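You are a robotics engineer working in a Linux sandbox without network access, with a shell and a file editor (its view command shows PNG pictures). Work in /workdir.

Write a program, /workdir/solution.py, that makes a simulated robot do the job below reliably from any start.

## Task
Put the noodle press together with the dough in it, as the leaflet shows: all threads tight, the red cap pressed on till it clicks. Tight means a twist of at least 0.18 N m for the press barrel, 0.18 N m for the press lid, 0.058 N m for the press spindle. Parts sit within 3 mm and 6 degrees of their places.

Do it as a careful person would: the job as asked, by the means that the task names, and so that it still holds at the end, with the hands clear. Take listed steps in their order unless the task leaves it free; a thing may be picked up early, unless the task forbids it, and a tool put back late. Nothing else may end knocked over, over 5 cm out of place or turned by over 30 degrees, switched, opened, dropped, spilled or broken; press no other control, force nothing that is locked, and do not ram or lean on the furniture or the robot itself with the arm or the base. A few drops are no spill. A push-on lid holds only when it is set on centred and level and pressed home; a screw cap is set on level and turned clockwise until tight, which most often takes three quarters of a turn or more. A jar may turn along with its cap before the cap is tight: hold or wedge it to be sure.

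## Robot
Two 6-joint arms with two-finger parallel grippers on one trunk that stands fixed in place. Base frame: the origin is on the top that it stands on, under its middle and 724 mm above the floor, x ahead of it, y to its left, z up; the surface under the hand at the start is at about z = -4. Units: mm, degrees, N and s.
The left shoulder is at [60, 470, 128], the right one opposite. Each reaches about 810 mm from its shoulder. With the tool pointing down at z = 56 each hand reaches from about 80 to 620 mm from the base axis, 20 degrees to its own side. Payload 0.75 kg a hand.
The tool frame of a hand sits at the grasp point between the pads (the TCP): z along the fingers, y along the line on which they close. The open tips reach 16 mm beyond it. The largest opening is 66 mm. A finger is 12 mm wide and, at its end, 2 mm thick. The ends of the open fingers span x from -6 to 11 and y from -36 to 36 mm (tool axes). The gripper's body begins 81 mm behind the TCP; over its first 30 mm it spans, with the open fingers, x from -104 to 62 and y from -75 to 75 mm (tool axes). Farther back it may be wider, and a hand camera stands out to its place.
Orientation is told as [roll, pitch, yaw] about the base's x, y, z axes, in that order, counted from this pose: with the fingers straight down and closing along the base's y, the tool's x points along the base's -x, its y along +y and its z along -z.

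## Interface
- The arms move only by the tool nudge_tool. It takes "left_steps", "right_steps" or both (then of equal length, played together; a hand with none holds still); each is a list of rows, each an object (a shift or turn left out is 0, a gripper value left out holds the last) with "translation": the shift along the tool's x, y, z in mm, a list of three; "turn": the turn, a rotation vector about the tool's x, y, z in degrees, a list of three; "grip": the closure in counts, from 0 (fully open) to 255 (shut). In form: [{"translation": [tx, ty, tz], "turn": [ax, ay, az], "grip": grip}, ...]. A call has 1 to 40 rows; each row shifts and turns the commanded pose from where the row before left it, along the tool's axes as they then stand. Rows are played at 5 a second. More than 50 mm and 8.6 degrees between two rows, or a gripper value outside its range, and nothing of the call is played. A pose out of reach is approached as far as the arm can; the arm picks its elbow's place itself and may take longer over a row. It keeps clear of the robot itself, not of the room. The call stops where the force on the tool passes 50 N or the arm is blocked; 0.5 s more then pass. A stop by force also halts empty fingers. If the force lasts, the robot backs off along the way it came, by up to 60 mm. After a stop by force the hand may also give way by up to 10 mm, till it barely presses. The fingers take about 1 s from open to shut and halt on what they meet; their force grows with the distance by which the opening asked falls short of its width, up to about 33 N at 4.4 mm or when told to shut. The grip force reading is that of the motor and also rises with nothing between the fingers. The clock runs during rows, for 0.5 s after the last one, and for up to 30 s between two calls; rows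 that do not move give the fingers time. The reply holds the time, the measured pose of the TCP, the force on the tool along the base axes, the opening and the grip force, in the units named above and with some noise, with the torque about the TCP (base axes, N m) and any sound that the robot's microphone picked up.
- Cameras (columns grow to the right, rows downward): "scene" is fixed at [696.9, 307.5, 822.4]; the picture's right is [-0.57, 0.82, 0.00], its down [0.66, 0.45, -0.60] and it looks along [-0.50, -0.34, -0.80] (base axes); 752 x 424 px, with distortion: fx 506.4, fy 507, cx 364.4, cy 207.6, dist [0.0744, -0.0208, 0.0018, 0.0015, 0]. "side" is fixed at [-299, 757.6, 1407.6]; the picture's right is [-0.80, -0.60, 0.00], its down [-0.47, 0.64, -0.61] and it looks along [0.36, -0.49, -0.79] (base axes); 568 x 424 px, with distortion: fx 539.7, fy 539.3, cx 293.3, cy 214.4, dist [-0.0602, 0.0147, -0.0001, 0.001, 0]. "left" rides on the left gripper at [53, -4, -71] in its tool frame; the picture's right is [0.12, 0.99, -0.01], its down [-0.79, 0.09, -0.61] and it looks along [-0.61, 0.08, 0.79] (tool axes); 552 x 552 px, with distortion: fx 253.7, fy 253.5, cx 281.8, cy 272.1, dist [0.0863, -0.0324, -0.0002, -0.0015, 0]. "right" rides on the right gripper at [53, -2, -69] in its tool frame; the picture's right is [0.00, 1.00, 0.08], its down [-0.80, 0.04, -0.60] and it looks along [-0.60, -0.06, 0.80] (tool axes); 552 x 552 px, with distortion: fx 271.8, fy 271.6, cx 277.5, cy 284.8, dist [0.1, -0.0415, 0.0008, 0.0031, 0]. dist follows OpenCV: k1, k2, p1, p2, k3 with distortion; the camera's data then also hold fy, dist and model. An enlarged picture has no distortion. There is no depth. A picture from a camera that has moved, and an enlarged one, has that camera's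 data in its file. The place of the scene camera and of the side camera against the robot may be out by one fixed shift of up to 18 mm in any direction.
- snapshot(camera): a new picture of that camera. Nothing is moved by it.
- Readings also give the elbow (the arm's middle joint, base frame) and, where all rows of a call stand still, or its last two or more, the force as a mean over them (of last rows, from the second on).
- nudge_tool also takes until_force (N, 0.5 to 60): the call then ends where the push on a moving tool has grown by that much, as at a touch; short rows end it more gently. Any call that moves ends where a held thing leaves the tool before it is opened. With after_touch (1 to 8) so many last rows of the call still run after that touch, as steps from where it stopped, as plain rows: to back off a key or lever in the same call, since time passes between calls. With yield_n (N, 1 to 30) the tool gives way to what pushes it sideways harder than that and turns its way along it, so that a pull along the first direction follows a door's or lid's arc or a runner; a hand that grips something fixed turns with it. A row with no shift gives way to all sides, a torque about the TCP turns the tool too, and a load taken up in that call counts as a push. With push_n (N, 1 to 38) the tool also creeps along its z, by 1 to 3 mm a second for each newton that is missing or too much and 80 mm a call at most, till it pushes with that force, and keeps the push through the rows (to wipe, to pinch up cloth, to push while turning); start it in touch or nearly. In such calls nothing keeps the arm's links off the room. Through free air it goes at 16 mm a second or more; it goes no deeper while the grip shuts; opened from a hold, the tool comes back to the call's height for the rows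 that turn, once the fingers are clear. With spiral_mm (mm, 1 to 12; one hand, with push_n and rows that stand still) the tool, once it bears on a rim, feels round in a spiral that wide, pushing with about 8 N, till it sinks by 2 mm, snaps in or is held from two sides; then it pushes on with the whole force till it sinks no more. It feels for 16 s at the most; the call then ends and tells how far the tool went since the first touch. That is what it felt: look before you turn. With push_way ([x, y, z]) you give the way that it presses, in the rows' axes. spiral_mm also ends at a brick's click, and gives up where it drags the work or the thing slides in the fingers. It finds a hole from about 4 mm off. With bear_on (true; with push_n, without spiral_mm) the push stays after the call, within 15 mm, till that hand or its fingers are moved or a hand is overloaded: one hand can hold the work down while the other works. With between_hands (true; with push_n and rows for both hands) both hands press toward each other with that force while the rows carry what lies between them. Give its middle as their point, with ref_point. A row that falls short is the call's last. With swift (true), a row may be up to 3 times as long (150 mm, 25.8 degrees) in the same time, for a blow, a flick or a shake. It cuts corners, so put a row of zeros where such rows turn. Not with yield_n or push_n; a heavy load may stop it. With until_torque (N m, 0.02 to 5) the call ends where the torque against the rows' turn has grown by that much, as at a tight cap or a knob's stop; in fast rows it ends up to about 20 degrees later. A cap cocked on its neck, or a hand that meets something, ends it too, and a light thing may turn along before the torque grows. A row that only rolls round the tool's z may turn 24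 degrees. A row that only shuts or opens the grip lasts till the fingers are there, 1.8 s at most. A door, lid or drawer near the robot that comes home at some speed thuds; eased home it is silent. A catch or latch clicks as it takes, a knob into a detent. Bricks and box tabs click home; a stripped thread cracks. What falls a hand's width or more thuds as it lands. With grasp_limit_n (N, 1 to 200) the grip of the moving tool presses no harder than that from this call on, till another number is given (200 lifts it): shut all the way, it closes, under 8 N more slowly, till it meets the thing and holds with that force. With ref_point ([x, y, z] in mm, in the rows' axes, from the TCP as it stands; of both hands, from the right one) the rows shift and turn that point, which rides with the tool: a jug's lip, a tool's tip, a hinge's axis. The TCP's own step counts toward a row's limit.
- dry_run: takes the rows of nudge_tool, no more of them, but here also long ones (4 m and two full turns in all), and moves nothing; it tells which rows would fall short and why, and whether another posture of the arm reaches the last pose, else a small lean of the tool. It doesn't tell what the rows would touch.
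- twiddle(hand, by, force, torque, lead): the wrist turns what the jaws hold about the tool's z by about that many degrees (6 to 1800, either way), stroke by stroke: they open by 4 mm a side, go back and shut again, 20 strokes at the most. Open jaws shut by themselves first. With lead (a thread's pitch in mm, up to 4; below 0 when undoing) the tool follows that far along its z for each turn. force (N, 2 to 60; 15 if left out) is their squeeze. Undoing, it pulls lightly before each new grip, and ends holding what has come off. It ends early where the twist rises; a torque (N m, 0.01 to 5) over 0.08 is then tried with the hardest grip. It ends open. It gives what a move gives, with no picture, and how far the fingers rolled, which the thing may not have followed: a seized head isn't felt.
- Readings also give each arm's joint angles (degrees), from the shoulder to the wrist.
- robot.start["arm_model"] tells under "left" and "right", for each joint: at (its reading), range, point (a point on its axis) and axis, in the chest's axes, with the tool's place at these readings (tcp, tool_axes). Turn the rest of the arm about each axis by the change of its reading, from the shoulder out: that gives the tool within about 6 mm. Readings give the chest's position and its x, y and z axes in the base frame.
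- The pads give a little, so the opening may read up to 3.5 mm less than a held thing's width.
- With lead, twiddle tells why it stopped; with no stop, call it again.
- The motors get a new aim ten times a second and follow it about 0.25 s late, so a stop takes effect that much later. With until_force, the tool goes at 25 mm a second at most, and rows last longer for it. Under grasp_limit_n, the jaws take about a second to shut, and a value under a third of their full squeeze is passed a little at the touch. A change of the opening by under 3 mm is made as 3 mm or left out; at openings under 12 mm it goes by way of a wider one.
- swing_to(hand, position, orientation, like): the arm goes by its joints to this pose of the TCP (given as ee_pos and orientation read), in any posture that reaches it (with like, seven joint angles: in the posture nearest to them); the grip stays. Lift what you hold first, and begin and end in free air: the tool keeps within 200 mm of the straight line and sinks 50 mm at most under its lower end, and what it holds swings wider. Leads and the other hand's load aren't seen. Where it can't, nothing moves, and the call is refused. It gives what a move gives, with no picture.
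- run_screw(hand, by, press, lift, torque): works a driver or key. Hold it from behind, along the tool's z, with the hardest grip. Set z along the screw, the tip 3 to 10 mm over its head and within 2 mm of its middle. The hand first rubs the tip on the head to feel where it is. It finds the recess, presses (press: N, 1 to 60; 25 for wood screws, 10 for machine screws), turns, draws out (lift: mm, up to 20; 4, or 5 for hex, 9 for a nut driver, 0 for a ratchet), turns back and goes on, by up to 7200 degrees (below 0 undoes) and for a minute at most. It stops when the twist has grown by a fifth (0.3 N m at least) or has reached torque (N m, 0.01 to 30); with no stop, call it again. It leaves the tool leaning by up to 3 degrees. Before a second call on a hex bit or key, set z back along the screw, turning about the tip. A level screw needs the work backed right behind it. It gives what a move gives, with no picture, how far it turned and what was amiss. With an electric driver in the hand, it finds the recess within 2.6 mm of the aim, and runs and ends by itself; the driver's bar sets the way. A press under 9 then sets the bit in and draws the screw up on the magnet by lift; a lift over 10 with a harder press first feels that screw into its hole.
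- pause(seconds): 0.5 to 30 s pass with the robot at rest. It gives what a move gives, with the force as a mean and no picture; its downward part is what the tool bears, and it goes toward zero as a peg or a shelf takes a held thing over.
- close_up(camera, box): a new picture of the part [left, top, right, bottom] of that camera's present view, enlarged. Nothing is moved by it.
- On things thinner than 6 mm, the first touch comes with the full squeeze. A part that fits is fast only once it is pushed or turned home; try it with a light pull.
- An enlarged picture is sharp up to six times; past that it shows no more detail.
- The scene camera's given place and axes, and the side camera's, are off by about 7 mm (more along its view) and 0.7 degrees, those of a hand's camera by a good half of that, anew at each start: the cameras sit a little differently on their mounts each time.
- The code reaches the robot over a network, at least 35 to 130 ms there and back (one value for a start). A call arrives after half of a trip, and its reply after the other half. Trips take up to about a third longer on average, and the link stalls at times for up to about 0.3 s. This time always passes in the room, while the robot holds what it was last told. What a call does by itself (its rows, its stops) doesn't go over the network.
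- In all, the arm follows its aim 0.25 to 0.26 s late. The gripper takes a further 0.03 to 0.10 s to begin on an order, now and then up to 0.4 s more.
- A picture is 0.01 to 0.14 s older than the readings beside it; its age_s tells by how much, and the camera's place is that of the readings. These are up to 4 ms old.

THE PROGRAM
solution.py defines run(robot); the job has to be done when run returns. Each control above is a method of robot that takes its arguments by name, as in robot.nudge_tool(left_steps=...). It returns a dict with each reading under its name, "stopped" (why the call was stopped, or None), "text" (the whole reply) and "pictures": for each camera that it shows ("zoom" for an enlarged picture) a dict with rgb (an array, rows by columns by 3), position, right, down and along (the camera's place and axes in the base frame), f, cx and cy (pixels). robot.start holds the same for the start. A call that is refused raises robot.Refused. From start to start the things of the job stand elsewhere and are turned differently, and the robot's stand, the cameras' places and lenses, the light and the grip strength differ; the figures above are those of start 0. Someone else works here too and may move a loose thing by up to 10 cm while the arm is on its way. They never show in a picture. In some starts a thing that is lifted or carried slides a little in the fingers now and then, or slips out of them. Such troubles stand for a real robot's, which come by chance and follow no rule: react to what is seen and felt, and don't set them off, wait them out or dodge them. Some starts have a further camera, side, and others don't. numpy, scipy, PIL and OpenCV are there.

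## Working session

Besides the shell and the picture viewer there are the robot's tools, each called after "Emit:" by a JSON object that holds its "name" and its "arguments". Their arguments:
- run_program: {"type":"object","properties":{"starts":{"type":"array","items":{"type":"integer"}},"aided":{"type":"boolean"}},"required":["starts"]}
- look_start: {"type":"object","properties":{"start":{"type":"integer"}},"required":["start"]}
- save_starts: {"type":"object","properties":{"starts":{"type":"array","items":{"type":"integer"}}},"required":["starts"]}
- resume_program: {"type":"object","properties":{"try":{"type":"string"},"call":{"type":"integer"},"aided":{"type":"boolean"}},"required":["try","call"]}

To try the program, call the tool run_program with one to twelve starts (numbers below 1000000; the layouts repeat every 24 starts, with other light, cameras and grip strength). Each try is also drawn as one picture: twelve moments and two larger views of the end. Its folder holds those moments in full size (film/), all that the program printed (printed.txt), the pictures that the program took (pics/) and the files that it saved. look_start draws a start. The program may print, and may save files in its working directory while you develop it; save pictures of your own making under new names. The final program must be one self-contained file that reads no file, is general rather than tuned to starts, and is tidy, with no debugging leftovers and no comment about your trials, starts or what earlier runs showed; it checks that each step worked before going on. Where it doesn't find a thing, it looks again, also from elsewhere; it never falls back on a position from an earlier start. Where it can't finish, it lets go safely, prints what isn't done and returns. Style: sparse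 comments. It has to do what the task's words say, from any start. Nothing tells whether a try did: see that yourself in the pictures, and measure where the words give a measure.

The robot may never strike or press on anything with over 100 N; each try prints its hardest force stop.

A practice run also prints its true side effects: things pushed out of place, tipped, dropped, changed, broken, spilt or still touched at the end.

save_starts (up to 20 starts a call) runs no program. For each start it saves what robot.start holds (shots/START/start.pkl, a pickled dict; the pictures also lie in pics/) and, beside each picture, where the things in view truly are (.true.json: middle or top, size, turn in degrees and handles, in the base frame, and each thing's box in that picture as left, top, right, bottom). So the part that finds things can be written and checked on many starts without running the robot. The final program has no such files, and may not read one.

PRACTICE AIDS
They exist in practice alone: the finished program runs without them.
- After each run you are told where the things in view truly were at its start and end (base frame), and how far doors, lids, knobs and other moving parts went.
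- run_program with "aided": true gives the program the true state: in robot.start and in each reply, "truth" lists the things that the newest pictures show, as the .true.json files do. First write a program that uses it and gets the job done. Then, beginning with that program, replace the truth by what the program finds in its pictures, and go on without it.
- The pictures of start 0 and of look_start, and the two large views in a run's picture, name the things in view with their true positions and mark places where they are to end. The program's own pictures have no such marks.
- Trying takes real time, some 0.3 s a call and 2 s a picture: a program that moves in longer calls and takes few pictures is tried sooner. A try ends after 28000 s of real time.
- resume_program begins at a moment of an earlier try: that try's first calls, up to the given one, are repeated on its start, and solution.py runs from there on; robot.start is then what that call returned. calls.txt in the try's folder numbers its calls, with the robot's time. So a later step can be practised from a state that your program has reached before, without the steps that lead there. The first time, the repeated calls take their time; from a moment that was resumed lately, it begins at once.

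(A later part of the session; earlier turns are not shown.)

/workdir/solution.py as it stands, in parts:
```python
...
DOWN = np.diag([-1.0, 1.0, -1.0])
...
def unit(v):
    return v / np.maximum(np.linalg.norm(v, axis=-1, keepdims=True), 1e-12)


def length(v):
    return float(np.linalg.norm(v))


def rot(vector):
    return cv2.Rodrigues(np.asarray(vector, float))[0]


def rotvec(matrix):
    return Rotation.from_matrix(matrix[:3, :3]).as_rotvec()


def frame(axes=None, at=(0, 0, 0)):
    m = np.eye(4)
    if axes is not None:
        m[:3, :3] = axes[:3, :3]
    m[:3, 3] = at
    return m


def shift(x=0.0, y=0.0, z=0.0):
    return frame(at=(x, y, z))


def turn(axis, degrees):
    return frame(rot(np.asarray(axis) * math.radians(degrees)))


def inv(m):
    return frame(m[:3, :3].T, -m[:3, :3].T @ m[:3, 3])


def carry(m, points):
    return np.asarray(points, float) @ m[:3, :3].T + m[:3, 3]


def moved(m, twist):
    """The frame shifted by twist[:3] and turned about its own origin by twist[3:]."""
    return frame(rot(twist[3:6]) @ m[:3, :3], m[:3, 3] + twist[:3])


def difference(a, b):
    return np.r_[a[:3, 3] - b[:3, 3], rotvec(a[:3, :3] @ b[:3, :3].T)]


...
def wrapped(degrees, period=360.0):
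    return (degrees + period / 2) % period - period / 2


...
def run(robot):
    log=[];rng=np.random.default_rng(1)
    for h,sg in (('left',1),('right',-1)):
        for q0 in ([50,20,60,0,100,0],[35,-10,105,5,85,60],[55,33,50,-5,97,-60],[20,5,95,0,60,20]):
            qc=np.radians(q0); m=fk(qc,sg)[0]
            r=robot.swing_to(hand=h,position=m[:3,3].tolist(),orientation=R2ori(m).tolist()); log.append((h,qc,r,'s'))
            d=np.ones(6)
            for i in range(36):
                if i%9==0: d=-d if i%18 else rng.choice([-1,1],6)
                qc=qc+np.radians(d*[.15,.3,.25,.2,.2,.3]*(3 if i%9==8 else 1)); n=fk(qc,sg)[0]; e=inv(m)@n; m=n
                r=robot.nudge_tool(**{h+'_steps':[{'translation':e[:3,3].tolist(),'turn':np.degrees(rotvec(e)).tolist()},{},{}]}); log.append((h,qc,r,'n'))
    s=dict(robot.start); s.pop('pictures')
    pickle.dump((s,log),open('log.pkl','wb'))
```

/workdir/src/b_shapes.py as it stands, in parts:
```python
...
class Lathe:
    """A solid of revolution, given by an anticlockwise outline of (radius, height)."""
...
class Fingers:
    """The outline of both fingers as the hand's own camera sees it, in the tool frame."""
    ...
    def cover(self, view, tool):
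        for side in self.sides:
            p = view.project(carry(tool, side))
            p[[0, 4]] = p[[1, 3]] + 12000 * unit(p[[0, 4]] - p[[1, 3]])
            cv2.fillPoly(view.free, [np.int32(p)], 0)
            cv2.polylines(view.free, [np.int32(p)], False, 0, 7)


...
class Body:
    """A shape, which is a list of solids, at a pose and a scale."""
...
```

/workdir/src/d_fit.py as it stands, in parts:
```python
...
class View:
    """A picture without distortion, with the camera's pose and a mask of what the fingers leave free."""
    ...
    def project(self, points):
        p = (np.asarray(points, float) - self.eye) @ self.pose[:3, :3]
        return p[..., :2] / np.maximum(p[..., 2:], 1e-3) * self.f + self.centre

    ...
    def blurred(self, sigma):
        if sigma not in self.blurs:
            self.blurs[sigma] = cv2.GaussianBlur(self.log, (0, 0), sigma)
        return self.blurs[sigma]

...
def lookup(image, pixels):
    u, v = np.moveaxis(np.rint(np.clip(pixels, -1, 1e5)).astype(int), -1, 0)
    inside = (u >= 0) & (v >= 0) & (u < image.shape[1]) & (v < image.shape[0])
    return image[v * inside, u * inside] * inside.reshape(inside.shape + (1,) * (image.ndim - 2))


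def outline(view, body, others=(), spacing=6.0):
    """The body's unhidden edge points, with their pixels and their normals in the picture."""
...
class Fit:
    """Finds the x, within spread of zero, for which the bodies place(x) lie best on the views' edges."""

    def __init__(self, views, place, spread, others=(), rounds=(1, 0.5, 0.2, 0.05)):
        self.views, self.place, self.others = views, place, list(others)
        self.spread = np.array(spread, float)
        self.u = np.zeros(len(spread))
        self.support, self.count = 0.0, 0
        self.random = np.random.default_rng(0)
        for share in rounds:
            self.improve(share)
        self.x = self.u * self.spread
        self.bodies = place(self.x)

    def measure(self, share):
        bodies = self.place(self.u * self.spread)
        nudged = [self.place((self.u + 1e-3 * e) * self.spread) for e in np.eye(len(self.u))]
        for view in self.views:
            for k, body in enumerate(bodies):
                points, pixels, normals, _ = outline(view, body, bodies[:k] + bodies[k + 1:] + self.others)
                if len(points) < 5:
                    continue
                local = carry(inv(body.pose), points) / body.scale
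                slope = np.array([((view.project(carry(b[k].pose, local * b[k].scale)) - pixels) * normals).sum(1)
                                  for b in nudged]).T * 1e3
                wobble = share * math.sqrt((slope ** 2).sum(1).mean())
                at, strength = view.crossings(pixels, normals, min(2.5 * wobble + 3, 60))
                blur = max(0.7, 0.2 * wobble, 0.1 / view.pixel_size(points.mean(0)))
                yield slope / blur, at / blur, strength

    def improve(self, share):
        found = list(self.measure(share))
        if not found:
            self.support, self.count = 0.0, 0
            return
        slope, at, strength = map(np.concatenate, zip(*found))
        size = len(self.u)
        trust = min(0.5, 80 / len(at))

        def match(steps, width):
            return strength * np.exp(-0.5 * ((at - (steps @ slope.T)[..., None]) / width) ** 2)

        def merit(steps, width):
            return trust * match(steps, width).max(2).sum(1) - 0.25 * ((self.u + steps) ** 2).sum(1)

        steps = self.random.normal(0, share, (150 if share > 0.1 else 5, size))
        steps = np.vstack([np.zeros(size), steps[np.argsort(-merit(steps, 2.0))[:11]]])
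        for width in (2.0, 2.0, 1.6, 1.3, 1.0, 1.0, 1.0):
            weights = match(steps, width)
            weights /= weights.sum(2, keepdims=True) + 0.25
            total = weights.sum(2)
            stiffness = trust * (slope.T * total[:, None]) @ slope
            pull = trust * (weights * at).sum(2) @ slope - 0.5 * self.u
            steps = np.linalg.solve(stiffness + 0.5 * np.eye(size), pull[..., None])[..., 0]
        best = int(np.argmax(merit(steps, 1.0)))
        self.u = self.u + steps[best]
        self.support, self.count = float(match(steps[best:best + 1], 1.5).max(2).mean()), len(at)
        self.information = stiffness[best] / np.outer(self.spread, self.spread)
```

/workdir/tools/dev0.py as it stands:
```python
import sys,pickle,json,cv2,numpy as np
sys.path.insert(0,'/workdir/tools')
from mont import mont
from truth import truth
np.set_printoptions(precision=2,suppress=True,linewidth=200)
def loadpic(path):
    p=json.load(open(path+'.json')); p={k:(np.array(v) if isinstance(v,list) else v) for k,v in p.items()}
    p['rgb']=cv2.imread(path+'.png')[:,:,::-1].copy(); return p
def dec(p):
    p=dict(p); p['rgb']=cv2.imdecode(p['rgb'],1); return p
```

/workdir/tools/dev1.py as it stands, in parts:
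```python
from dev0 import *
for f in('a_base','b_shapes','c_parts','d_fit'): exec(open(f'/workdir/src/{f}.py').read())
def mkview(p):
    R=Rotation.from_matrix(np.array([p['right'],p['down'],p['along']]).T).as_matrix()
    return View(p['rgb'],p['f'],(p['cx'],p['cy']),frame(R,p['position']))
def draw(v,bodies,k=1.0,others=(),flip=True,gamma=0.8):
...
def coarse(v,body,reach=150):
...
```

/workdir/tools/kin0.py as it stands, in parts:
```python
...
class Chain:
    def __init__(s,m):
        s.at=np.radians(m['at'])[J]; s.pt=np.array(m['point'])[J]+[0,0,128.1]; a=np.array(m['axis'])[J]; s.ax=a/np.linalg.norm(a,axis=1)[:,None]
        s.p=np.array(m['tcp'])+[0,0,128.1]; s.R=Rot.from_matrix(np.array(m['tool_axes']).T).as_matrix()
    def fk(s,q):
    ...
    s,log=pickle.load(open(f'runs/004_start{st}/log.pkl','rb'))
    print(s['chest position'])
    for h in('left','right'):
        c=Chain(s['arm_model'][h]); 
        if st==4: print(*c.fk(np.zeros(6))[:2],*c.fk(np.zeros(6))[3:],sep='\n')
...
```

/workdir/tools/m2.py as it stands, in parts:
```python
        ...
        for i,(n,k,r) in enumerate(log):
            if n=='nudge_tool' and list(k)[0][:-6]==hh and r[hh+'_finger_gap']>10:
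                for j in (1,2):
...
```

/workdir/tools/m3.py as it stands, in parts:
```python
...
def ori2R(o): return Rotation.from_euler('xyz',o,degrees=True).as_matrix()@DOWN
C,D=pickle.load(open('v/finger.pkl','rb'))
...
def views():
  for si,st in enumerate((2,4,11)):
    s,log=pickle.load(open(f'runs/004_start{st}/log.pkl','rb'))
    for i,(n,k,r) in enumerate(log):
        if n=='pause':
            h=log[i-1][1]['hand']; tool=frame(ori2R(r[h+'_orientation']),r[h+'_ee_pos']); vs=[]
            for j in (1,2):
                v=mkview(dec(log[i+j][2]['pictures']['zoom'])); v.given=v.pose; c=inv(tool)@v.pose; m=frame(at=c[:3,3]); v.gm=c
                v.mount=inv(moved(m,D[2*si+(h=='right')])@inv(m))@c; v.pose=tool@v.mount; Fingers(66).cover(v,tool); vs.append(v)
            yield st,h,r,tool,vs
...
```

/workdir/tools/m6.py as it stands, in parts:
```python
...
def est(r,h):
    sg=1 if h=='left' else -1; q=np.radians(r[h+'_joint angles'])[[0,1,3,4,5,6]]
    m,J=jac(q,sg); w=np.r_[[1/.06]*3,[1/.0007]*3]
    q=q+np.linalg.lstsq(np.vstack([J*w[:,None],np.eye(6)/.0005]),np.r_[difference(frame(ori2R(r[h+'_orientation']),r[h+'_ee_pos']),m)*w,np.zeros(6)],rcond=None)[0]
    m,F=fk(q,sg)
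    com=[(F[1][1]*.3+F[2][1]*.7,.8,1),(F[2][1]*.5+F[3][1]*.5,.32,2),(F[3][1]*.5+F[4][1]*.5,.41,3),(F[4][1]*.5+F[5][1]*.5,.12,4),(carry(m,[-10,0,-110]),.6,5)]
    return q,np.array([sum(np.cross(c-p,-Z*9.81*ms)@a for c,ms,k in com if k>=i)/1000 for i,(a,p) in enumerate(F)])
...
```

```bash
cd /workdir
cat > src/e_arm.py <<'E'


# ---------------------------------------------------------------- arms

LINKS = np.array([[0, 0, 0], [0, 0, 0], [59.55, 0, 300], [0, 0, 200], [0, 0, 100], [0, 0, 199.72]])
JOINT_AXES = (Z, Y, Y, Z, Y, Z)
JOINT_LOW = np.radians([-170, -95, 26, -130, 14, -171])
JOINT_HIGH = np.radians([170, 66, 165, 130, 123, 171])
USUAL_JOINTS = np.radians([0, 20, 70, 0, 90, 0])
# Prior spread of joint offsets, joint gains, sag per N m, base shift and camera mount.
ERROR_SPREAD = np.r_[np.radians([2, 1, 1, 4, 2.5, 1.5]), [0.003] * 6, np.radians([0.03, 0.1]),
                     [1.5] * 3, [0.4, 0.3, 0.6], np.radians([0.1] * 3)]
WIDEST = 66.0


class Trouble(Exception):
    """A step did not go as planned."""


class Kinematics:
    """One arm's chain, as its motors read it and, with the estimated errors, as it truly stands."""

    def __init__(self, shoulder):
        self.shoulder = shoulder
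        self.errors = np.zeros(len(ERROR_SPREAD))

    def forward(self, q):
        axes, at, lines = np.eye(3), self.shoulder, []
        for link, axis, angle in zip(LINKS, JOINT_AXES, q):
            at = at + axes @ link
            axes = axes @ rot(axis * angle)
            lines.append((axes @ axis, at))
        return frame(axes, at), *np.swapaxes(lines, 0, 1)

    def inverse(self, pose, roll=0.0):
        wrist = pose[:3, 3] - LINKS[5, 2] * pose[:3, 2] - self.shoulder
        upper, fore, far = length(LINKS[2]), 300.0, length(wrist)
        crook = math.atan2(LINKS[2, 0], LINKS[2, 2])
        bend = math.acos(min(1.0, (far ** 2 - upper ** 2 - fore ** 2) / (2 * upper * fore)))
        lean = math.acos(wrist[2] / far) - math.atan2(fore * math.sin(bend), upper + fore * math.cos(bend))
        waist = math.atan2(wrist[1], wrist[0])
        m = (rot(Z * waist) @ rot(Y * (lean + bend))).T @ pose[:3, :3]
        return np.array([waist, lean - crook, bend + crook, math.atan2(m[1, 2], m[0, 2]),
                         math.acos(np.clip(m[2, 2], -1, 1)),
                         roll + wrapped(math.atan2(m[2, 1], -m[2, 0]) - roll, 2 * math.pi)])

    def jacobian(self, q, point):
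        _, axes, origins = self.forward(q)
        return np.hstack([np.cross(axes, point - origins), axes]).T

    def gravity(self, q, load=0.0):
        pose, axes, o = self.forward(q)
        centres = np.array([0.3 * o[1] + 0.7 * o[2], (o[2] + o[3]) / 2, (o[3] + o[4]) / 2,
                            carry(pose, [-8, 0, -116]), o[5]])
        weights = 0.00981 * np.array([0.8, 0.32, 0.41, 0.72, load]) * (np.arange(1, 6) >= np.arange(6)[:, None])
        lever = weights @ centres - weights.sum(1)[:, None] * o
        return lever[:, 0] * axes[:, 1] - lever[:, 1] * axes[:, 0]

    def error_terms(self, q, load):
        return np.hstack([np.eye(6), np.diag(q - USUAL_JOINTS), np.diag(self.gravity(q, load) - 4)[:, 1:3]])

    def true_pose(self, q, load=0.0):
        return shift(*self.errors[14:17]) @ self.forward(q + self.error_terms(q, load) @ self.errors[:14])[0]

    def true_inverse(self, pose, roll=0.0, load=0.0):
        q = self.inverse(shift(*-self.errors[14:17]) @ pose, roll)
        return q - self.error_terms(q - self.errors[:6], load) @ self.errors[:14]

    def lag(self, q, load):
        """How far the joints' aims have to lead them: against gravity, and either way against friction."""
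        torque = self.gravity(q, load)
        return (-np.radians([0, 0.165, 0.14, 0.5, 0.5, 0] * torque),
                np.radians([0.27, 0.12 + 0.075 * abs(torque[1]), 0.42, 0.07, 0.05, 0.25]))


def within_limits(q, margin=0.0):
    return bool(np.all(q > JOINT_LOW + math.radians(margin)) and np.all(q < JOINT_HIGH - math.radians(margin)))


def row(step):
    return {"translation": step[:3, 3].tolist(), "turn": np.degrees(rotvec(step)).tolist()}


class Arm(Kinematics):
    def __init__(self, robot, name):
        start, model = robot.start, robot.start["arm_model"][name]
        chest = frame(np.array(start["chest axes"]).T, start["chest position"])
        super().__init__(np.round(chest[:3, 3]) + model["point"][1])
        self.robot, self.name, self.side = robot, name, np.sign(self.shoulder[1])
        self.lens = start["pictures"].get(name) or robot.snapshot(camera=name)["pictures"][name]
        tool = chest @ frame(np.array(model["tool_axes"]).T, model["tcp"])
        self.given_mount = inv(frame(rot(rotvec(tool)), tool[:3, 3])) @ camera_pose(self.lens)
        self.mount = self.given_mount
        self.load, self.aim = 0.0, None
        self.read(start)

    def read(self, reply):
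        self.reply = reply
        self.gap = reply[self.name + "_finger_gap"]
        axes = Rotation.from_euler("xyz", reply[self.name + "_orientation"], degrees=True).as_matrix() @ DOWN
        pose = frame(axes, reply[self.name + "_ee_pos"])
        q = np.radians(np.delete(reply[self.name + "_joint angles"], 2))
        q[[0, 3, 5]] *= -self.side
        weight = np.repeat([1 / 0.08, 1 / 0.0007], 3)
        self.q = q + np.linalg.lstsq(np.vstack([self.jacobian(q, pose[:3, 3]) * weight[:, None], np.eye(6) / 0.0005]),
                                     np.r_[difference(pose, self.forward(q)[0]) * weight, np.zeros(6)], rcond=None)[0]
        return reply

    @property
    def tool(self):
        return self.true_pose(self.q, self.load)

    @property
    def camera(self):
        return self.tool @ moved(self.mount, self.errors[17:])

    def joints_for(self, pose, roll=None):
        return self.true_inverse(pose, self.q[5] if roll is None else roll, self.load)

    def play(self, rows, **options):
        self.read(self.robot.nudge_tool(**{self.name + "_steps": rows}, **options))
        if self.reply["stopped"] or "push_n" in options or "yield_n" in options:
            self.aim = None
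        return self.reply

    def steer(self, aims, still=1, **options):
        """Play rows through these joint aims."""
        if self.aim is None:
            self.aim = self.q + self.lag(self.q, self.load)[0]
        poses = [self.forward(q)[0] for q in [self.aim, *aims]]
        rows = [row(inv(a) @ b) for a, b in zip(poses, poses[1:])] + [{}] * still
        self.aim = aims[-1]
        for first in range(0, len(rows), 40):
            if self.play(rows[first:first + 40], **options)["stopped"]:
                raise Trouble(f"the {self.name} arm was stopped: {self.reply['stopped']}")

    def follow(self, path, speed=30.0, **options):
        """Follow a dense path of joint readings, at most speed mm a row, easing in and out."""
        path = np.array([self.q, *path])
        poses = [self.forward(q)[0] for q in path]
        steps = np.array([difference(b, a) for a, b in zip(poses, poses[1:])])
        cost = np.maximum(np.linalg.norm(steps[:, :3], axis=1) / speed, np.linalg.norm(steps[:, 3:], axis=1) / 0.115)
        cost = np.r_[0, np.cumsum(cost + 1e-6)]
        pace = np.convolve(np.ones(math.ceil(cost[-1])), np.ones(3 if cost[-1] * speed > 12 else 2))
        marks = np.cumsum(pace) / pace.sum() * cost[-1]
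        aims, last = [], self.q
        sag, friction = self.lag(last, self.load)
        way = np.zeros(6) if self.aim is None else np.clip((self.aim - last - sag) / friction, -1, 1)
        for q in np.array([np.interp(marks, cost, joint) for joint in path.T]).T:
            sag, friction = self.lag(q, self.load)
            way, last = np.clip(way + 6 * (q - last) / friction, -1, 1), q
            aims.append(q + sag + 0.85 * way * friction)
        self.steer(aims, **options)

    def line(self, start, goal, roll):
        step = difference(goal, start)
        path = []
        for share in np.linspace(0, 1, 2 + int(length(step[:3]) / 12 + length(step[3:]) / 0.1))[1:]:
            path.append(self.joints_for(moved(start, share * step), roll))
            roll = path[-1][5]
        return path

    def glide(self, goal, speed=12.0):
        self.follow(self.line(self.tool, goal, self.q[5]), speed)

    def miss(self, goal, point):
        return difference(goal @ shift(*point), self.tool @ shift(*point))

    def correct(self, goal, rows=1):
        """One short move to the goal, taking up the slack only of the joints that have to turn."""
        want = self.joints_for(goal)
        sag, friction = self.lag(want, self.load)
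        lead = 0 * sag if self.aim is None else self.aim - self.q - sag
        way = np.sign(want - self.q)
        need = np.clip(abs(want - self.q) / np.radians([0.08, 0.12, 0.15, 0.1, 0.1, 0.3]), 0, 1)
        lead += need * way * np.maximum(0.65 * friction - way * lead, 0)
        self.steer([want + sag + lead - left * (want - self.q) for left in np.linspace(1, 0, rows + 1)[1:]])

    def settle(self, goal, point=(0, 0, 12), across=0.6, height=1.0, tries=8):
        for _ in range(tries):
            miss = self.miss(goal, point)
            if length(miss[:2]) < across and abs(miss[2]) < height and length(miss[3:]) < 0.02:
                return True
            self.correct(goal)
        return False

    def set_gap(self, gap, force=200):
        grip = int(np.clip(round(255 * (1 - gap / WIDEST)), 0, 255))
        self.play([{"grip": grip}, {}, {}], grasp_limit_n=force)

    def snap(self, points=None):
        """A picture from the hand's camera, enlarged round the given points."""
        lens, size = self.lens, self.lens["rgb"].shape[0]
        box = [0, 0, size, size]
        if points is not None:
            p = carry(inv(self.camera), points)
            p = np.clip(p[:, :2] / np.maximum(p[:, 2:], 5), -1.15, 1.15)
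            r = np.minimum((p ** 2).sum(1, keepdims=True), 1.3)
            p = p * (1 + lens["dist"][0] * r + lens["dist"][1] * r * r) * lens["f"] + [lens["cx"], lens["cy"]]
            side = int(np.clip(np.ptp(p, axis=0).max(), size / 5, size))
            left, top = np.clip((p.min(0) + p.max(0) - side) / 2, 0, size - side).astype(int).tolist()
            box = [left, top, left + side, top + side]
        picture = self.robot.close_up(camera=self.name, box=box)["pictures"]["zoom"]
        self.q = self.inverse(camera_pose(picture) @ inv(self.given_mount), self.q[5])
        view = View(picture["rgb"], picture["f"], (picture["cx"], picture["cy"]), self.camera)
        Fingers(self.gap).cover(view, self.tool)
        return view


def camera_pose(picture):
    axes = np.array([picture["right"], picture["down"], picture["along"]]).T
    return frame(rot(rotvec(axes)), picture["position"])
E
cat > src/f_calib.py <<'E'


# ---------------------------------------------------------------- calibration

def calibrate_mount(arm):
    """Find the camera's true place on the hand from the outline of the fingers at two openings."""
    shots = []
    for gap in (24.0, WIDEST):
        arm.set_gap(gap)
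        view = arm.snap(carry(arm.tool, [[4, -62, 0], [4, 62, 0]]))
        shots.append((View(view.rgb, view.f, view.centre, arm.given_mount), Fingers(arm.gap)))
    mount, support = fit_mount(shots, arm.given_mount)
    if support < 0.6:
        raise Trouble(f"the {arm.name} camera does not show its fingers clearly")
    arm.mount = mount


def fit_mount(shots, given):
    grid = np.stack(np.meshgrid(*[np.arange(-n, n + 1, 1.0) for n in (14, 12, 18)]), -1).reshape(-1, 3)
    merit = -1e-4 * (grid ** 2).sum(1)
    for view, fingers in shots:
        points, _, normals, _ = outline(view, Body([fingers], np.eye(4), 1.0))
        normals *= 4 * np.sign(points[:, 1:2])
        grey, pixels = view.blurred(1.5).mean(2), view.project(points[::2] + grid[:, None])
        merit += np.clip(lookup(grey, pixels - normals[::2]) - lookup(grey, pixels + normals[::2]), -0.4, 0.4).mean(1)
    eye, offset = frame(at=given[:3, 3]), shift(*grid[np.argmax(merit)])

    def hand(x):
        return offset @ moved(eye, x) @ inv(eye)

    spread = np.repeat([1.5, 0.005], 3)
    fit = Fit([view for view, _ in shots], lambda x: [Body([f], hand(x), 1.0) for _, f in shots], spread, paired=True)
    return inv(hand(fit.x)) @ given, fit.support


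class Calibration:
    """Both arms' errors, the parts' scale and the board's height, from sightings of things upright on the board."""

    def __init__(self, arms):
        self.arms, self.sightings = arms, []
        self.scale, self.board = 0.955, 7.0

    def add(self, arm, mark, pose, height, covariance):
        """pose is that of the point which lies height (unscaled) above the foot of the thing called mark."""
        seen = inv(arm.camera) @ pose
        seen[:3, 3] /= self.scale
        noise = covariance[:5, :5] + np.diag([0.3, 0.3, 0.4, 0.003, 0.003]) ** 2
        self.sightings.append((arm, arm.q, arm.error_terms(arm.q, arm.load), mark, seen, height,
                               np.linalg.inv(np.linalg.cholesky(noise))))

    def linearised(self, sighting, marks):
        arm, q, terms, mark, seen, height, whiten = sighting
        size = len(ERROR_SPREAD)
        q = q + terms @ arm.errors[:14]
        tool = arm.forward(q)[0]
        camera = tool @ moved(arm.mount, arm.errors[17:])
        pose = camera @ frame(seen, seen[:3, 3] * self.scale)
        ray, axes = pose[:3, 3] - camera[:3, 3], tool[:3, :3]
        slope = np.zeros((6, 2 * size + 2 + 2 * len(marks)))
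        own = slope[:, self.arms.index(arm) * size:]
        own[:, :14] = arm.jacobian(q, pose[:3, 3]) @ terms
        own[:3, 14:23] = np.hstack([np.eye(3), axes, np.cross(axes.T, ray).T])
        own[3:, 20:23] = axes
        slope[:3, 2 * size:2 * size + 2] = np.c_[ray / self.scale - height * Z, -Z]
        slope[:2, 2 * size + 2 + 2 * marks.index(mark):][:, :2] = -np.eye(2)
        miss = np.r_[pose[:3, 3] + arm.errors[14:17] - (self.board + height * self.scale) * Z, -pose[1, 2], pose[0, 2]]
        return whiten @ slope[:5], whiten @ miss

    def solve(self, rounds=1):
        marks = list(dict.fromkeys(s[3] for s in self.sightings))
        spread = np.r_[ERROR_SPREAD, ERROR_SPREAD, 0.025, 6.0, [1e4] * 2 * len(marks)]
        size = len(ERROR_SPREAD)
        for _ in range(rounds):
            slope, miss = map(np.array, zip(*[self.linearised(s, marks) for s in self.sightings]))
            slope *= spread
            now = np.r_[self.arms[0].errors, self.arms[1].errors, self.scale - 0.955, self.board - 7.0,
                        np.zeros(2 * len(marks))] / spread
            weight = np.ones(len(miss))
            for _ in range(6):
                a = (slope * weight[:, None, None]).reshape(-1, len(now))
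                step = -np.linalg.solve(a.T @ a + np.eye(len(now)), a.T @ (miss * weight[:, None]).ravel() + now)
                self.misses = ((miss + slope @ step) ** 2).sum(1)
                weight = (1 + self.misses / 12) ** -0.5
            step *= spread
            for k, arm in enumerate(self.arms):
                arm.errors = arm.errors + step[k * size:(k + 1) * size]
            self.scale += step[2 * size]
            self.board += step[2 * size + 1]
E
python3 - <<'E'
p='/workdir/src/d_fit.py'; s=open(p).read()
s=s.replace('''others=(), rounds=(1, 0.5, 0.2, 0.05)):
        self.views, self.place, self.others = views, place, list(others)''','''others=(), rounds=(1, 0.5, 0.2, 0.05), paired=False):
        self.views, self.place, self.others, self.paired = views, place, list(others), paired''')
s=s.replace('''        for view in self.views:
            for k, body in enumerate(bodies):
''','''        for k, body in enumerate(bodies):
            for view in [self.views[k]] if self.paired else self.views:
''')
s=s.replace("        self.information = stiffness[best] / np.outer(self.spread, self.spread)\n","        self.covariance = np.linalg.inv(stiffness[best] + 0.01 * np.eye(size)) * np.outer(self.spread, self.spread)\n")
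open(p,'w').write(s)
p='/workdir/tools/dev1.py'; s=open(p).read()
s=s.replace("'d_fit')","'d_fit','e_arm','f_calib')"); open(p,'w').write(s)
E
cat > src/c_parts.py <<'E'
STAND = [Lathe([(54, 0), (70, 0), (72, 3.3), (72, 10), (70.05, 13.1), (53.95, 13.1), (51.95, 10.4), (51.95, 3.3)], smooth=(0, 1)),
         Lathe([(19, 54.3), (35.9, 54.3), (35.9, 62), (26.3, 62), (26.3, 72), (25.2, 74), (23.7, 72.7), (23.7, 70), (19, 70)], smooth=(4, 7))]
DIE = [Lathe([(0, 0), (22, 0), (23, 1), (23, 9), (22, 10), (0, 10)])]
PISTON = [Lathe([(0, 0), (21.9, 0), (22.9, 1), (22.9, 11), (21.9, 12), (7, 12), (7, 25), (6, 26), (0, 26)])]
LID = [Lathe([(27, 0), (31, 0), (31, 16.5), (29.5, 18), (12.5, 18), (12.5, 30), (7.5, 30), (6, 28.5), (6, 14), (27, 14)])]
BARREL = [Lathe([(27, 0), (30.5, 0), (30.5, 14), (29, 15.5), (26.5, 15.5), (26.5, 83), (26.5, 94), (25.5, 95), (23.5, 95), (23.5, 12), (27, 12)])]
SPINDLE = [Lathe([(0, 0), (4, 0), (5.3, 1.3), (5.3, 56), (11, 56), (11, 68), (3, 68), (3, 90), (2, 91), (0, 91)])]
CAP = [Lathe([(0, 0), (9.75, 0), (9.75, 10), (8.5, 14), (5, 16), (0, 16)], smooth=(3, 4))]
E
cat > tools/t1.py <<'E'
from m3 import *
import time
for si,st in enumerate((2,4,11)):
    s,log=pickle.load(open(f'runs/004_start{st}/log.pkl','rb'))
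    for hi,hh in enumerate(('left','right')):
        g=[]
        for i,(n,k,r) in enumerate(log):
            if n=='nudge_tool' and list(k)[0][:-6]==hh:
                v=mkview(dec(log[i+2][2]['pictures']['zoom'])); v.pose=inv(frame(ori2R(r[hh+'_orientation']),r[hh+'_ee_pos']))@v.pose
                g.append((v,Fingers(r[hh+'_finger_gap'])))
        g[3][0].pose=g[0][0].pose; t=time.time(); m,sup=fit_mount([g[3],g[0]],g[0][0].pose)
        print(sup,difference(g[0][0].pose,m)*[1,1,1,57,57,57],D[2*si+hi]*[1,1,1,57,57,57],time.time()-t)
k=Kinematics(np.array([60,470,128.]));k.errors=np.random.randn(23)*ERROR_SPREAD
q=np.radians([-50,20,60,10,80,100]);print(np.degrees(k.true_inverse(k.true_pose(q))))
E
python3 tools/t1.py
cat > src/x3.py <<'E'

import pickle,time
E
sed -n '/^def coarse/,/^def anchor/p' tools/dev1.py | sed '$d' >> src/x3.py
cat >> src/x3.py <<'E'
def run(robot):
    np.set_printoptions(precision=2,suppress=True,linewidth=200)
    L=open('log.txt','w'); out=[]
    T={t['name']:t for t in robot.start['truth']}
    arms=[Arm(robot,'left'),Arm(robot,'right')]; cal=Calibration(arms)
    def go(a,q):
        a.follow(list(np.linspace(a.q,q,12)[1:]),40)
    def home(a): return np.radians([-10*a.side,-15,100,0,95,0])
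    for a in arms:
        m=a.forward(a.q)[0]; a.aim=a.q
        go(a,np.radians([-35*a.side,0,90,0,90,0])); calibrate_mount(a); go(a,home(a))
    rng=np.random.default_rng(0)
    for a in arms:
        for name,t in T.items():
            if name in('beech board','noodle press leaflet','napkin'): continue
            c=np.array(t['centre'])
            if length(c[:2]-a.shoulder[:2])>(640 if 'stand' in name else 540): continue
            n=0
            for k in range(300):
                el=(75,60,50,40,30,65,35,55)[n]; yaw=rng.uniform(-180,180); d=rng.uniform(125,150)+max(t['size'])*.45
                m=turn(Z,yaw)@turn(Y,el-90+17)@frame(DOWN); m[:3,3]=c-carry(turn(Z,yaw)@turn(Y,el),d*X)-m[:3,:3]@a.mount[:3,3]
                q=a.joints_for(m,0)
                if not within_limits(q,3) or m[2,3]<(115 if c[1]<-150 else 90) or m[0,3]>440 or (length(m[:2,3]-T['noodle press stand']['centre'][:2])<140 and m[2,3]<115): continue
                up=lambda m:frame(m,[*(a.shoulder[:2]+unit(m[:2,3]-a.shoulder[:2])*min(430,length(m[:2,3]-a.shoulder[:2]))),max(190,m[2,3])])
                q1=a.joints_for(up(a.tool));q2=a.joints_for(up(m),q[5])
                if not within_limits(q2): continue
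                a.follow([*np.linspace(a.q,q1,4),*np.linspace(q1,q2,12),*np.linspace(q2,q,4)],35,still=2)
                ms=[a.miss(m,(0,0,12))[:3]]
                if n in(0,1):
                    for i in range(7): a.correct(m); ms.append(a.miss(m,(0,0,12))[:3])
                    print('settle',' '.join('%.1f/%.1f'%(length(x[:2]),x[2]) for x in ms),file=L)
                n+=1
                rad=max(t['size'])*.6+(20 if sum(s[0] is a for s in cal.sightings)<3 else 8)
                v=a.snap(c+rad*np.vstack([a.camera[:3,:2].T,-a.camera[:3,:2].T]))
                if 'stand' in name:
                    p0=v.pose; b=Body(STAND,shift(c[0],c[1],cal.board),cal.scale); coarse(v,b,90); B=p0@inv(v.pose)@b.pose@shift(z=30); B[:3,:3]=np.eye(3); v.pose=p0
                    f=Fit([v],lambda x:[Body(STAND,moved(B,np.r_[x,0])@shift(z=-30*cal.scale),cal.scale)],(3,3,5,.05,.05),rounds=(1,.7,.5,.3,.15,.05))
                    if f.support>.55: cal.add(a,name,f.bodies[0].pose@shift(z=30*cal.scale),30,f.covariance); cal.solve(2)
                    print(name,round(f.support,2),f.bodies[0].pose[:3,3]-[c[0],c[1],t['foot_top_z'][0]],f.x[3:]*57,round(cal.scale,4),round(cal.board,2),file=L,flush=True)
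                out.append(dict(name=name,h=a.name,q=a.q,png=cv2.imencode('.png',v.rgb)[1],f=v.f,c=v.centre))
        a.glide(shift(z=80)@a.tool); go(a,home(a))
    for a in arms: print(a.errors/ERROR_SPREAD,file=L)
    print(cal.misses,file=L); L.close()
    pickle.dump((out,{a.name:(a.errors,a.mount) for a in arms},cal.scale,cal.board),open('views.pkl','wb'))
E
cat src/[a-f]_*.py src/x3.py > solution.py
```

```text
0.9639768069056641 [-0.83  2.06  3.82 -0.27  0.25  0.65] [-0.78  2.13  3.75 -0.23  0.25  0.68] 0.27065324783325195
0.9699391712967937 [-4.   -0.98  3.91 -0.25  0.2  -0.25] [-3.91 -1.    3.85 -0.27  0.18 -0.26] 0.19890236854553223
0.9638403040897937 [ 0.33  1.36  2.93  0.07  0.31 -0.03] [ 0.36  1.32  2.84  0.06  0.34 -0.04] 0.2528996467590332
0.9482385850202307 [ 1.94 -0.27 -5.46 -0.11  0.16  0.08] [ 2.   -0.43 -5.42 -0.17  0.13  0.02] 0.22258996963500977
0.9410667520751287 [  0.64  -3.42 -11.14   0.06  -0.02  -0.03] [  0.61  -3.29 -11.2    0.11   0.02   0.02] 0.21658945083618164
0.9463661690798544 [-4.2  -3.21  7.91  0.35 -0.02  0.03] [-4.16 -3.3   7.7   0.34  0.01  0.02] 0.2121272087097168
[-50.  20.  60.  10.  80. 100.]
```

Emit:
{"name": "run_program", "arguments": {"starts": [0,9,14], "aided": true}}

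```text
start 0: the program crashed; ended at 76 s after 44 calls; force stops 0; side effects: none; picture: runs/006_start0/film.png
truly, at the start (base frame, mm): noodle press stand middle [399.0, -136.0, 42.0], turned -6.0 degrees; brass noodle die middle [240.0, -102.0, 12.0], turned -10.0 degrees; noodle dough middle [354.0, 313.0, 30.0], turned -97.0 degrees; white piston middle [220.0, 215.0, 19.0], turned -142.0 degrees; black cross handle middle [345.0, -275.0, 21.0], turned 83.0 degrees; press barrel middle [319.0, 236.0, 34.0], turned -105.0 degrees; press lid middle [379.0, 137.0, 21.0], turned -150.0 degrees; press spindle middle [454.0, -255.0, 50.0], turned 60.0 degrees; red end cap middle [273.0, -237.0, 14.0], turned -34.0 degrees; beech board middle [360.0, -31.0, 12.0], turned -86.0 degrees; noodle press leaflet middle [632.0, -47.0, 128.0], turned -87.0 degrees
truly, at the end (base frame, mm): noodle press stand middle [399.0, -136.0, 42.0], turned -6.0 degrees; brass noodle die middle [240.0, -102.0, 12.0], turned -10.0 degrees; noodle dough middle [354.0, 313.0, 30.0], turned -97.0 degrees; white piston middle [220.0, 215.0, 19.0], turned -142.0 degrees; black cross handle middle [345.0, -275.0, 21.0], turned 83.0 degrees; press barrel middle [319.0, 236.0, 34.0], turned -105.0 degrees; press lid middle [379.0, 137.0, 21.0], turned -150.0 degrees; press spindle middle [454.0, -255.0, 50.0], turned 60.0 degrees; red end cap middle [273.0, -237.0, 14.0], turned -34.0 degrees; napkin middle [628.0, 441.0, 16.0], its own corners [[594.0, 322.0, 5.0], [624.0, 403.0, -4.0], [655.0, 533.0, -4.0], [579.0, 412.0, 21.0]], 17% lying open; beech board middle [360.0, -31.0, 12.0], turned -86.0 degrees; noodle press leaflet middle [632.0, -47.0, 128.0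], turned -87.0 degrees
Traceback (most recent call last):
  File "solution.py", line 699, in run
    el=(75,60,50,40,30,65,35,55)[n]; yaw=rng.uniform(-180,180); d=rng.uniform(125,150)+max(t['size'])*.45
       ~~~~~~~~~~~~~~~~~~~~~~~~~^^^
IndexError: tuple index out of range

start 9: the program crashed; ended at 120 s after 66 calls; force stops 0; side effects: none; picture: runs/006_start9/film.png
truly, at the start (base frame, mm): noodle press stand middle [397.0, -45.0, 46.0], turned -43.0 degrees; brass noodle die middle [202.0, 263.0, 15.0], turned -21.0 degrees; noodle dough middle [397.0, 318.0, 34.0], turned 41.0 degrees; white piston middle [202.0, 98.0, 23.0], turned 48.0 degrees; black cross handle middle [301.0, -297.0, 24.0], turned 89.0 degrees; press barrel middle [331.0, 239.0, 38.0], turned 65.0 degrees; press lid middle [435.0, -215.0, 25.0], turned -151.0 degrees; press spindle middle [445.0, -285.0, 54.0], turned 91.0 degrees; red end cap middle [220.0, -252.0, 18.0], turned -74.0 degrees; beech board middle [342.0, -54.0, 15.0], turned -86.0 degrees; noodle press leaflet middle [621.0, -53.0, 132.0], turned -88.0 degrees
truly, at the end (base frame, mm): noodle press stand middle [397.0, -45.0, 46.0], turned -43.0 degrees; brass noodle die middle [202.0, 263.0, 15.0], turned -21.0 degrees; noodle dough middle [397.0, 318.0, 34.0], turned 41.0 degrees; white piston middle [202.0, 98.0, 23.0], turned 48.0 degrees; black cross handle middle [301.0, -297.0, 24.0], turned 89.0 degrees; press barrel middle [331.0, 239.0, 38.0], turned 65.0 degrees; press lid middle [435.0, -215.0, 25.0], turned -151.0 degrees; press spindle middle [445.0, -285.0, 54.0], turned 91.0 degrees; red end cap middle [220.0, -252.0, 18.0], turned -74.0 degrees; napkin middle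 [643.0, 412.0, 20.0], its own corners [[605.0, 294.0, 8.0], [638.0, 375.0, -1.0], [674.0, 504.0, -1.0], [593.0, 385.0, 25.0]], 17% lying open; beech board middle [342.0, -54.0, 15.0], turned -86.0 degrees; noodle press leaflet middle [621.0, -53.0, 132.0], turned -88.0 degrees
Traceback (most recent call last):
  File "solution.py", line 699, in run
    el=(75,60,50,40,30,65,35,55)[n]; yaw=rng.uniform(-180,180); d=rng.uniform(125,150)+max(t['size'])*.45
       ~~~~~~~~~~~~~~~~~~~~~~~~~^^^
IndexError: tuple index out of range

start 14: the program crashed; ended at 88 s after 45 calls; force stops 0; side effects: none; picture: runs/006_start14/film.png
truly, at the start (base frame, mm): noodle press stand middle [341.0, 41.0, 39.0], turned 28.0 degrees; brass noodle die middle [215.0, 39.0, 10.0], turned 170.0 degrees; noodle dough middle [278.0, 199.0, 28.0], turned -135.0 degrees; white piston middle [228.0, 212.0, 17.0], turned 116.0 degrees; black cross handle middle [295.0, -263.0, 19.0], turned 94.0 degrees; press barrel middle [389.0, 251.0, 32.0], turned 3.0 degrees; press lid middle [311.0, -157.0, 19.0], turned -35.0 degrees; press spindle middle [386.0, -262.0, 47.0], turned 34.0 degrees; red end cap middle [187.0, -169.0, 12.0], turned 62.0 degrees; beech board middle [324.0, -28.0, 10.0], turned -91.0 degrees; noodle press leaflet middle [593.0, -38.0, 126.0], turned -90.0 degrees
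truly, at the end (base frame, mm): noodle press stand middle [341.0, 41.0, 39.0], turned 28.0 degrees; brass noodle die middle [215.0, 39.0, 10.0], turned 170.0 degrees; noodle dough middle [278.0, 199.0, 28.0], turned -135.0 degrees; white piston middle [228.0, 212.0, 17.0], turned 116.0 degrees; black cross handle middle [295.0, -263.0, 19.0], turned 94.0 degrees; press barrel middle [389.0, 251.0, 32.0], turned 3.0 degrees; press lid middle [311.0, -157.0, 19.0], turned -35.0 degrees; press spindle middle [386.0, -262.0, 47.0], turned 34.0 degrees; red end cap middle [187.0, -169.0, 12.0], turned 62.0 degrees; beech board middle [324.0, -28.0, 10.0], turned -91.0 degrees; noodle press leaflet middle [593.0, -38.0, 126.0], turned -90.0 degrees
Traceback (most recent call last):
  File "solution.py", line 699, in run
    el=(75,60,50,40,30,65,35,55)[n]; yaw=rng.uniform(-180,180); d=rng.uniform(125,150)+max(t['size'])*.45
       ~~~~~~~~~~~~~~~~~~~~~~~~~^^^
IndexError: tuple index out of range
```

```bash
cd /workdir; ls runs; cat runs/006_start9/log.txt | cut -c1-200
```

```text
003_start0
004_start11
004_start2
004_start4
005_start2
005_start29
006_start0
006_start14
006_start9
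settle 2.4/-5.3 0.6/0.5 1.1/1.1 1.6/-3.7 1.3/-2.4 1.4/0.2 1.1/1.1 2.2/-4.4
settle 1.9/-5.2 0.3/0.5 0.8/-0.7 1.1/-1.1 0.9/-1.3 0.3/-0.8 1.1/0.7 0.8/-0.3
settle 2.1/-7.4 0.7/-1.0 3.4/1.5 0.7/-2.7 0.6/-2.7 0.5/-2.6 0.2/-2.2 1.1/-0.6
settle 2.7/-8.1 1.3/0.5 1.1/-1.4 1.3/-0.9 1.1/-0.9 0.3/-1.2 0.3/-1.2 0.3/0.2
```

```bash
cd /workdir && ls && ls src tools runs && wc -l src/*.py
```

```text
pics
runs
shots
solution.py
src
start0
tools
v
runs:
003_start0
004_start11
004_start2
004_start4
005_start2
005_start29
006_start0
006_start14
006_start9

src:
a_base.py
b_shapes.py
c_parts.py
d_fit.py
e_arm.py
f_calib.py
x0.py
x1.py
x2.py
x3.py

tools:
dev0.py
dev1.py
kin0.py
m1.py
m2.py
m3.py
m4.py
m5.py
m6.py
mont.py
t1.py
truth.py
   76 src/a_base.py
  147 src/b_shapes.py
    8 src/c_parts.py
  136 src/d_fit.py
  212 src/e_arm.py
   88 src/f_calib.py
   44 src/x0.py
   44 src/x1.py
   21 src/x2.py
   56 src/x3.py
  832 total
```

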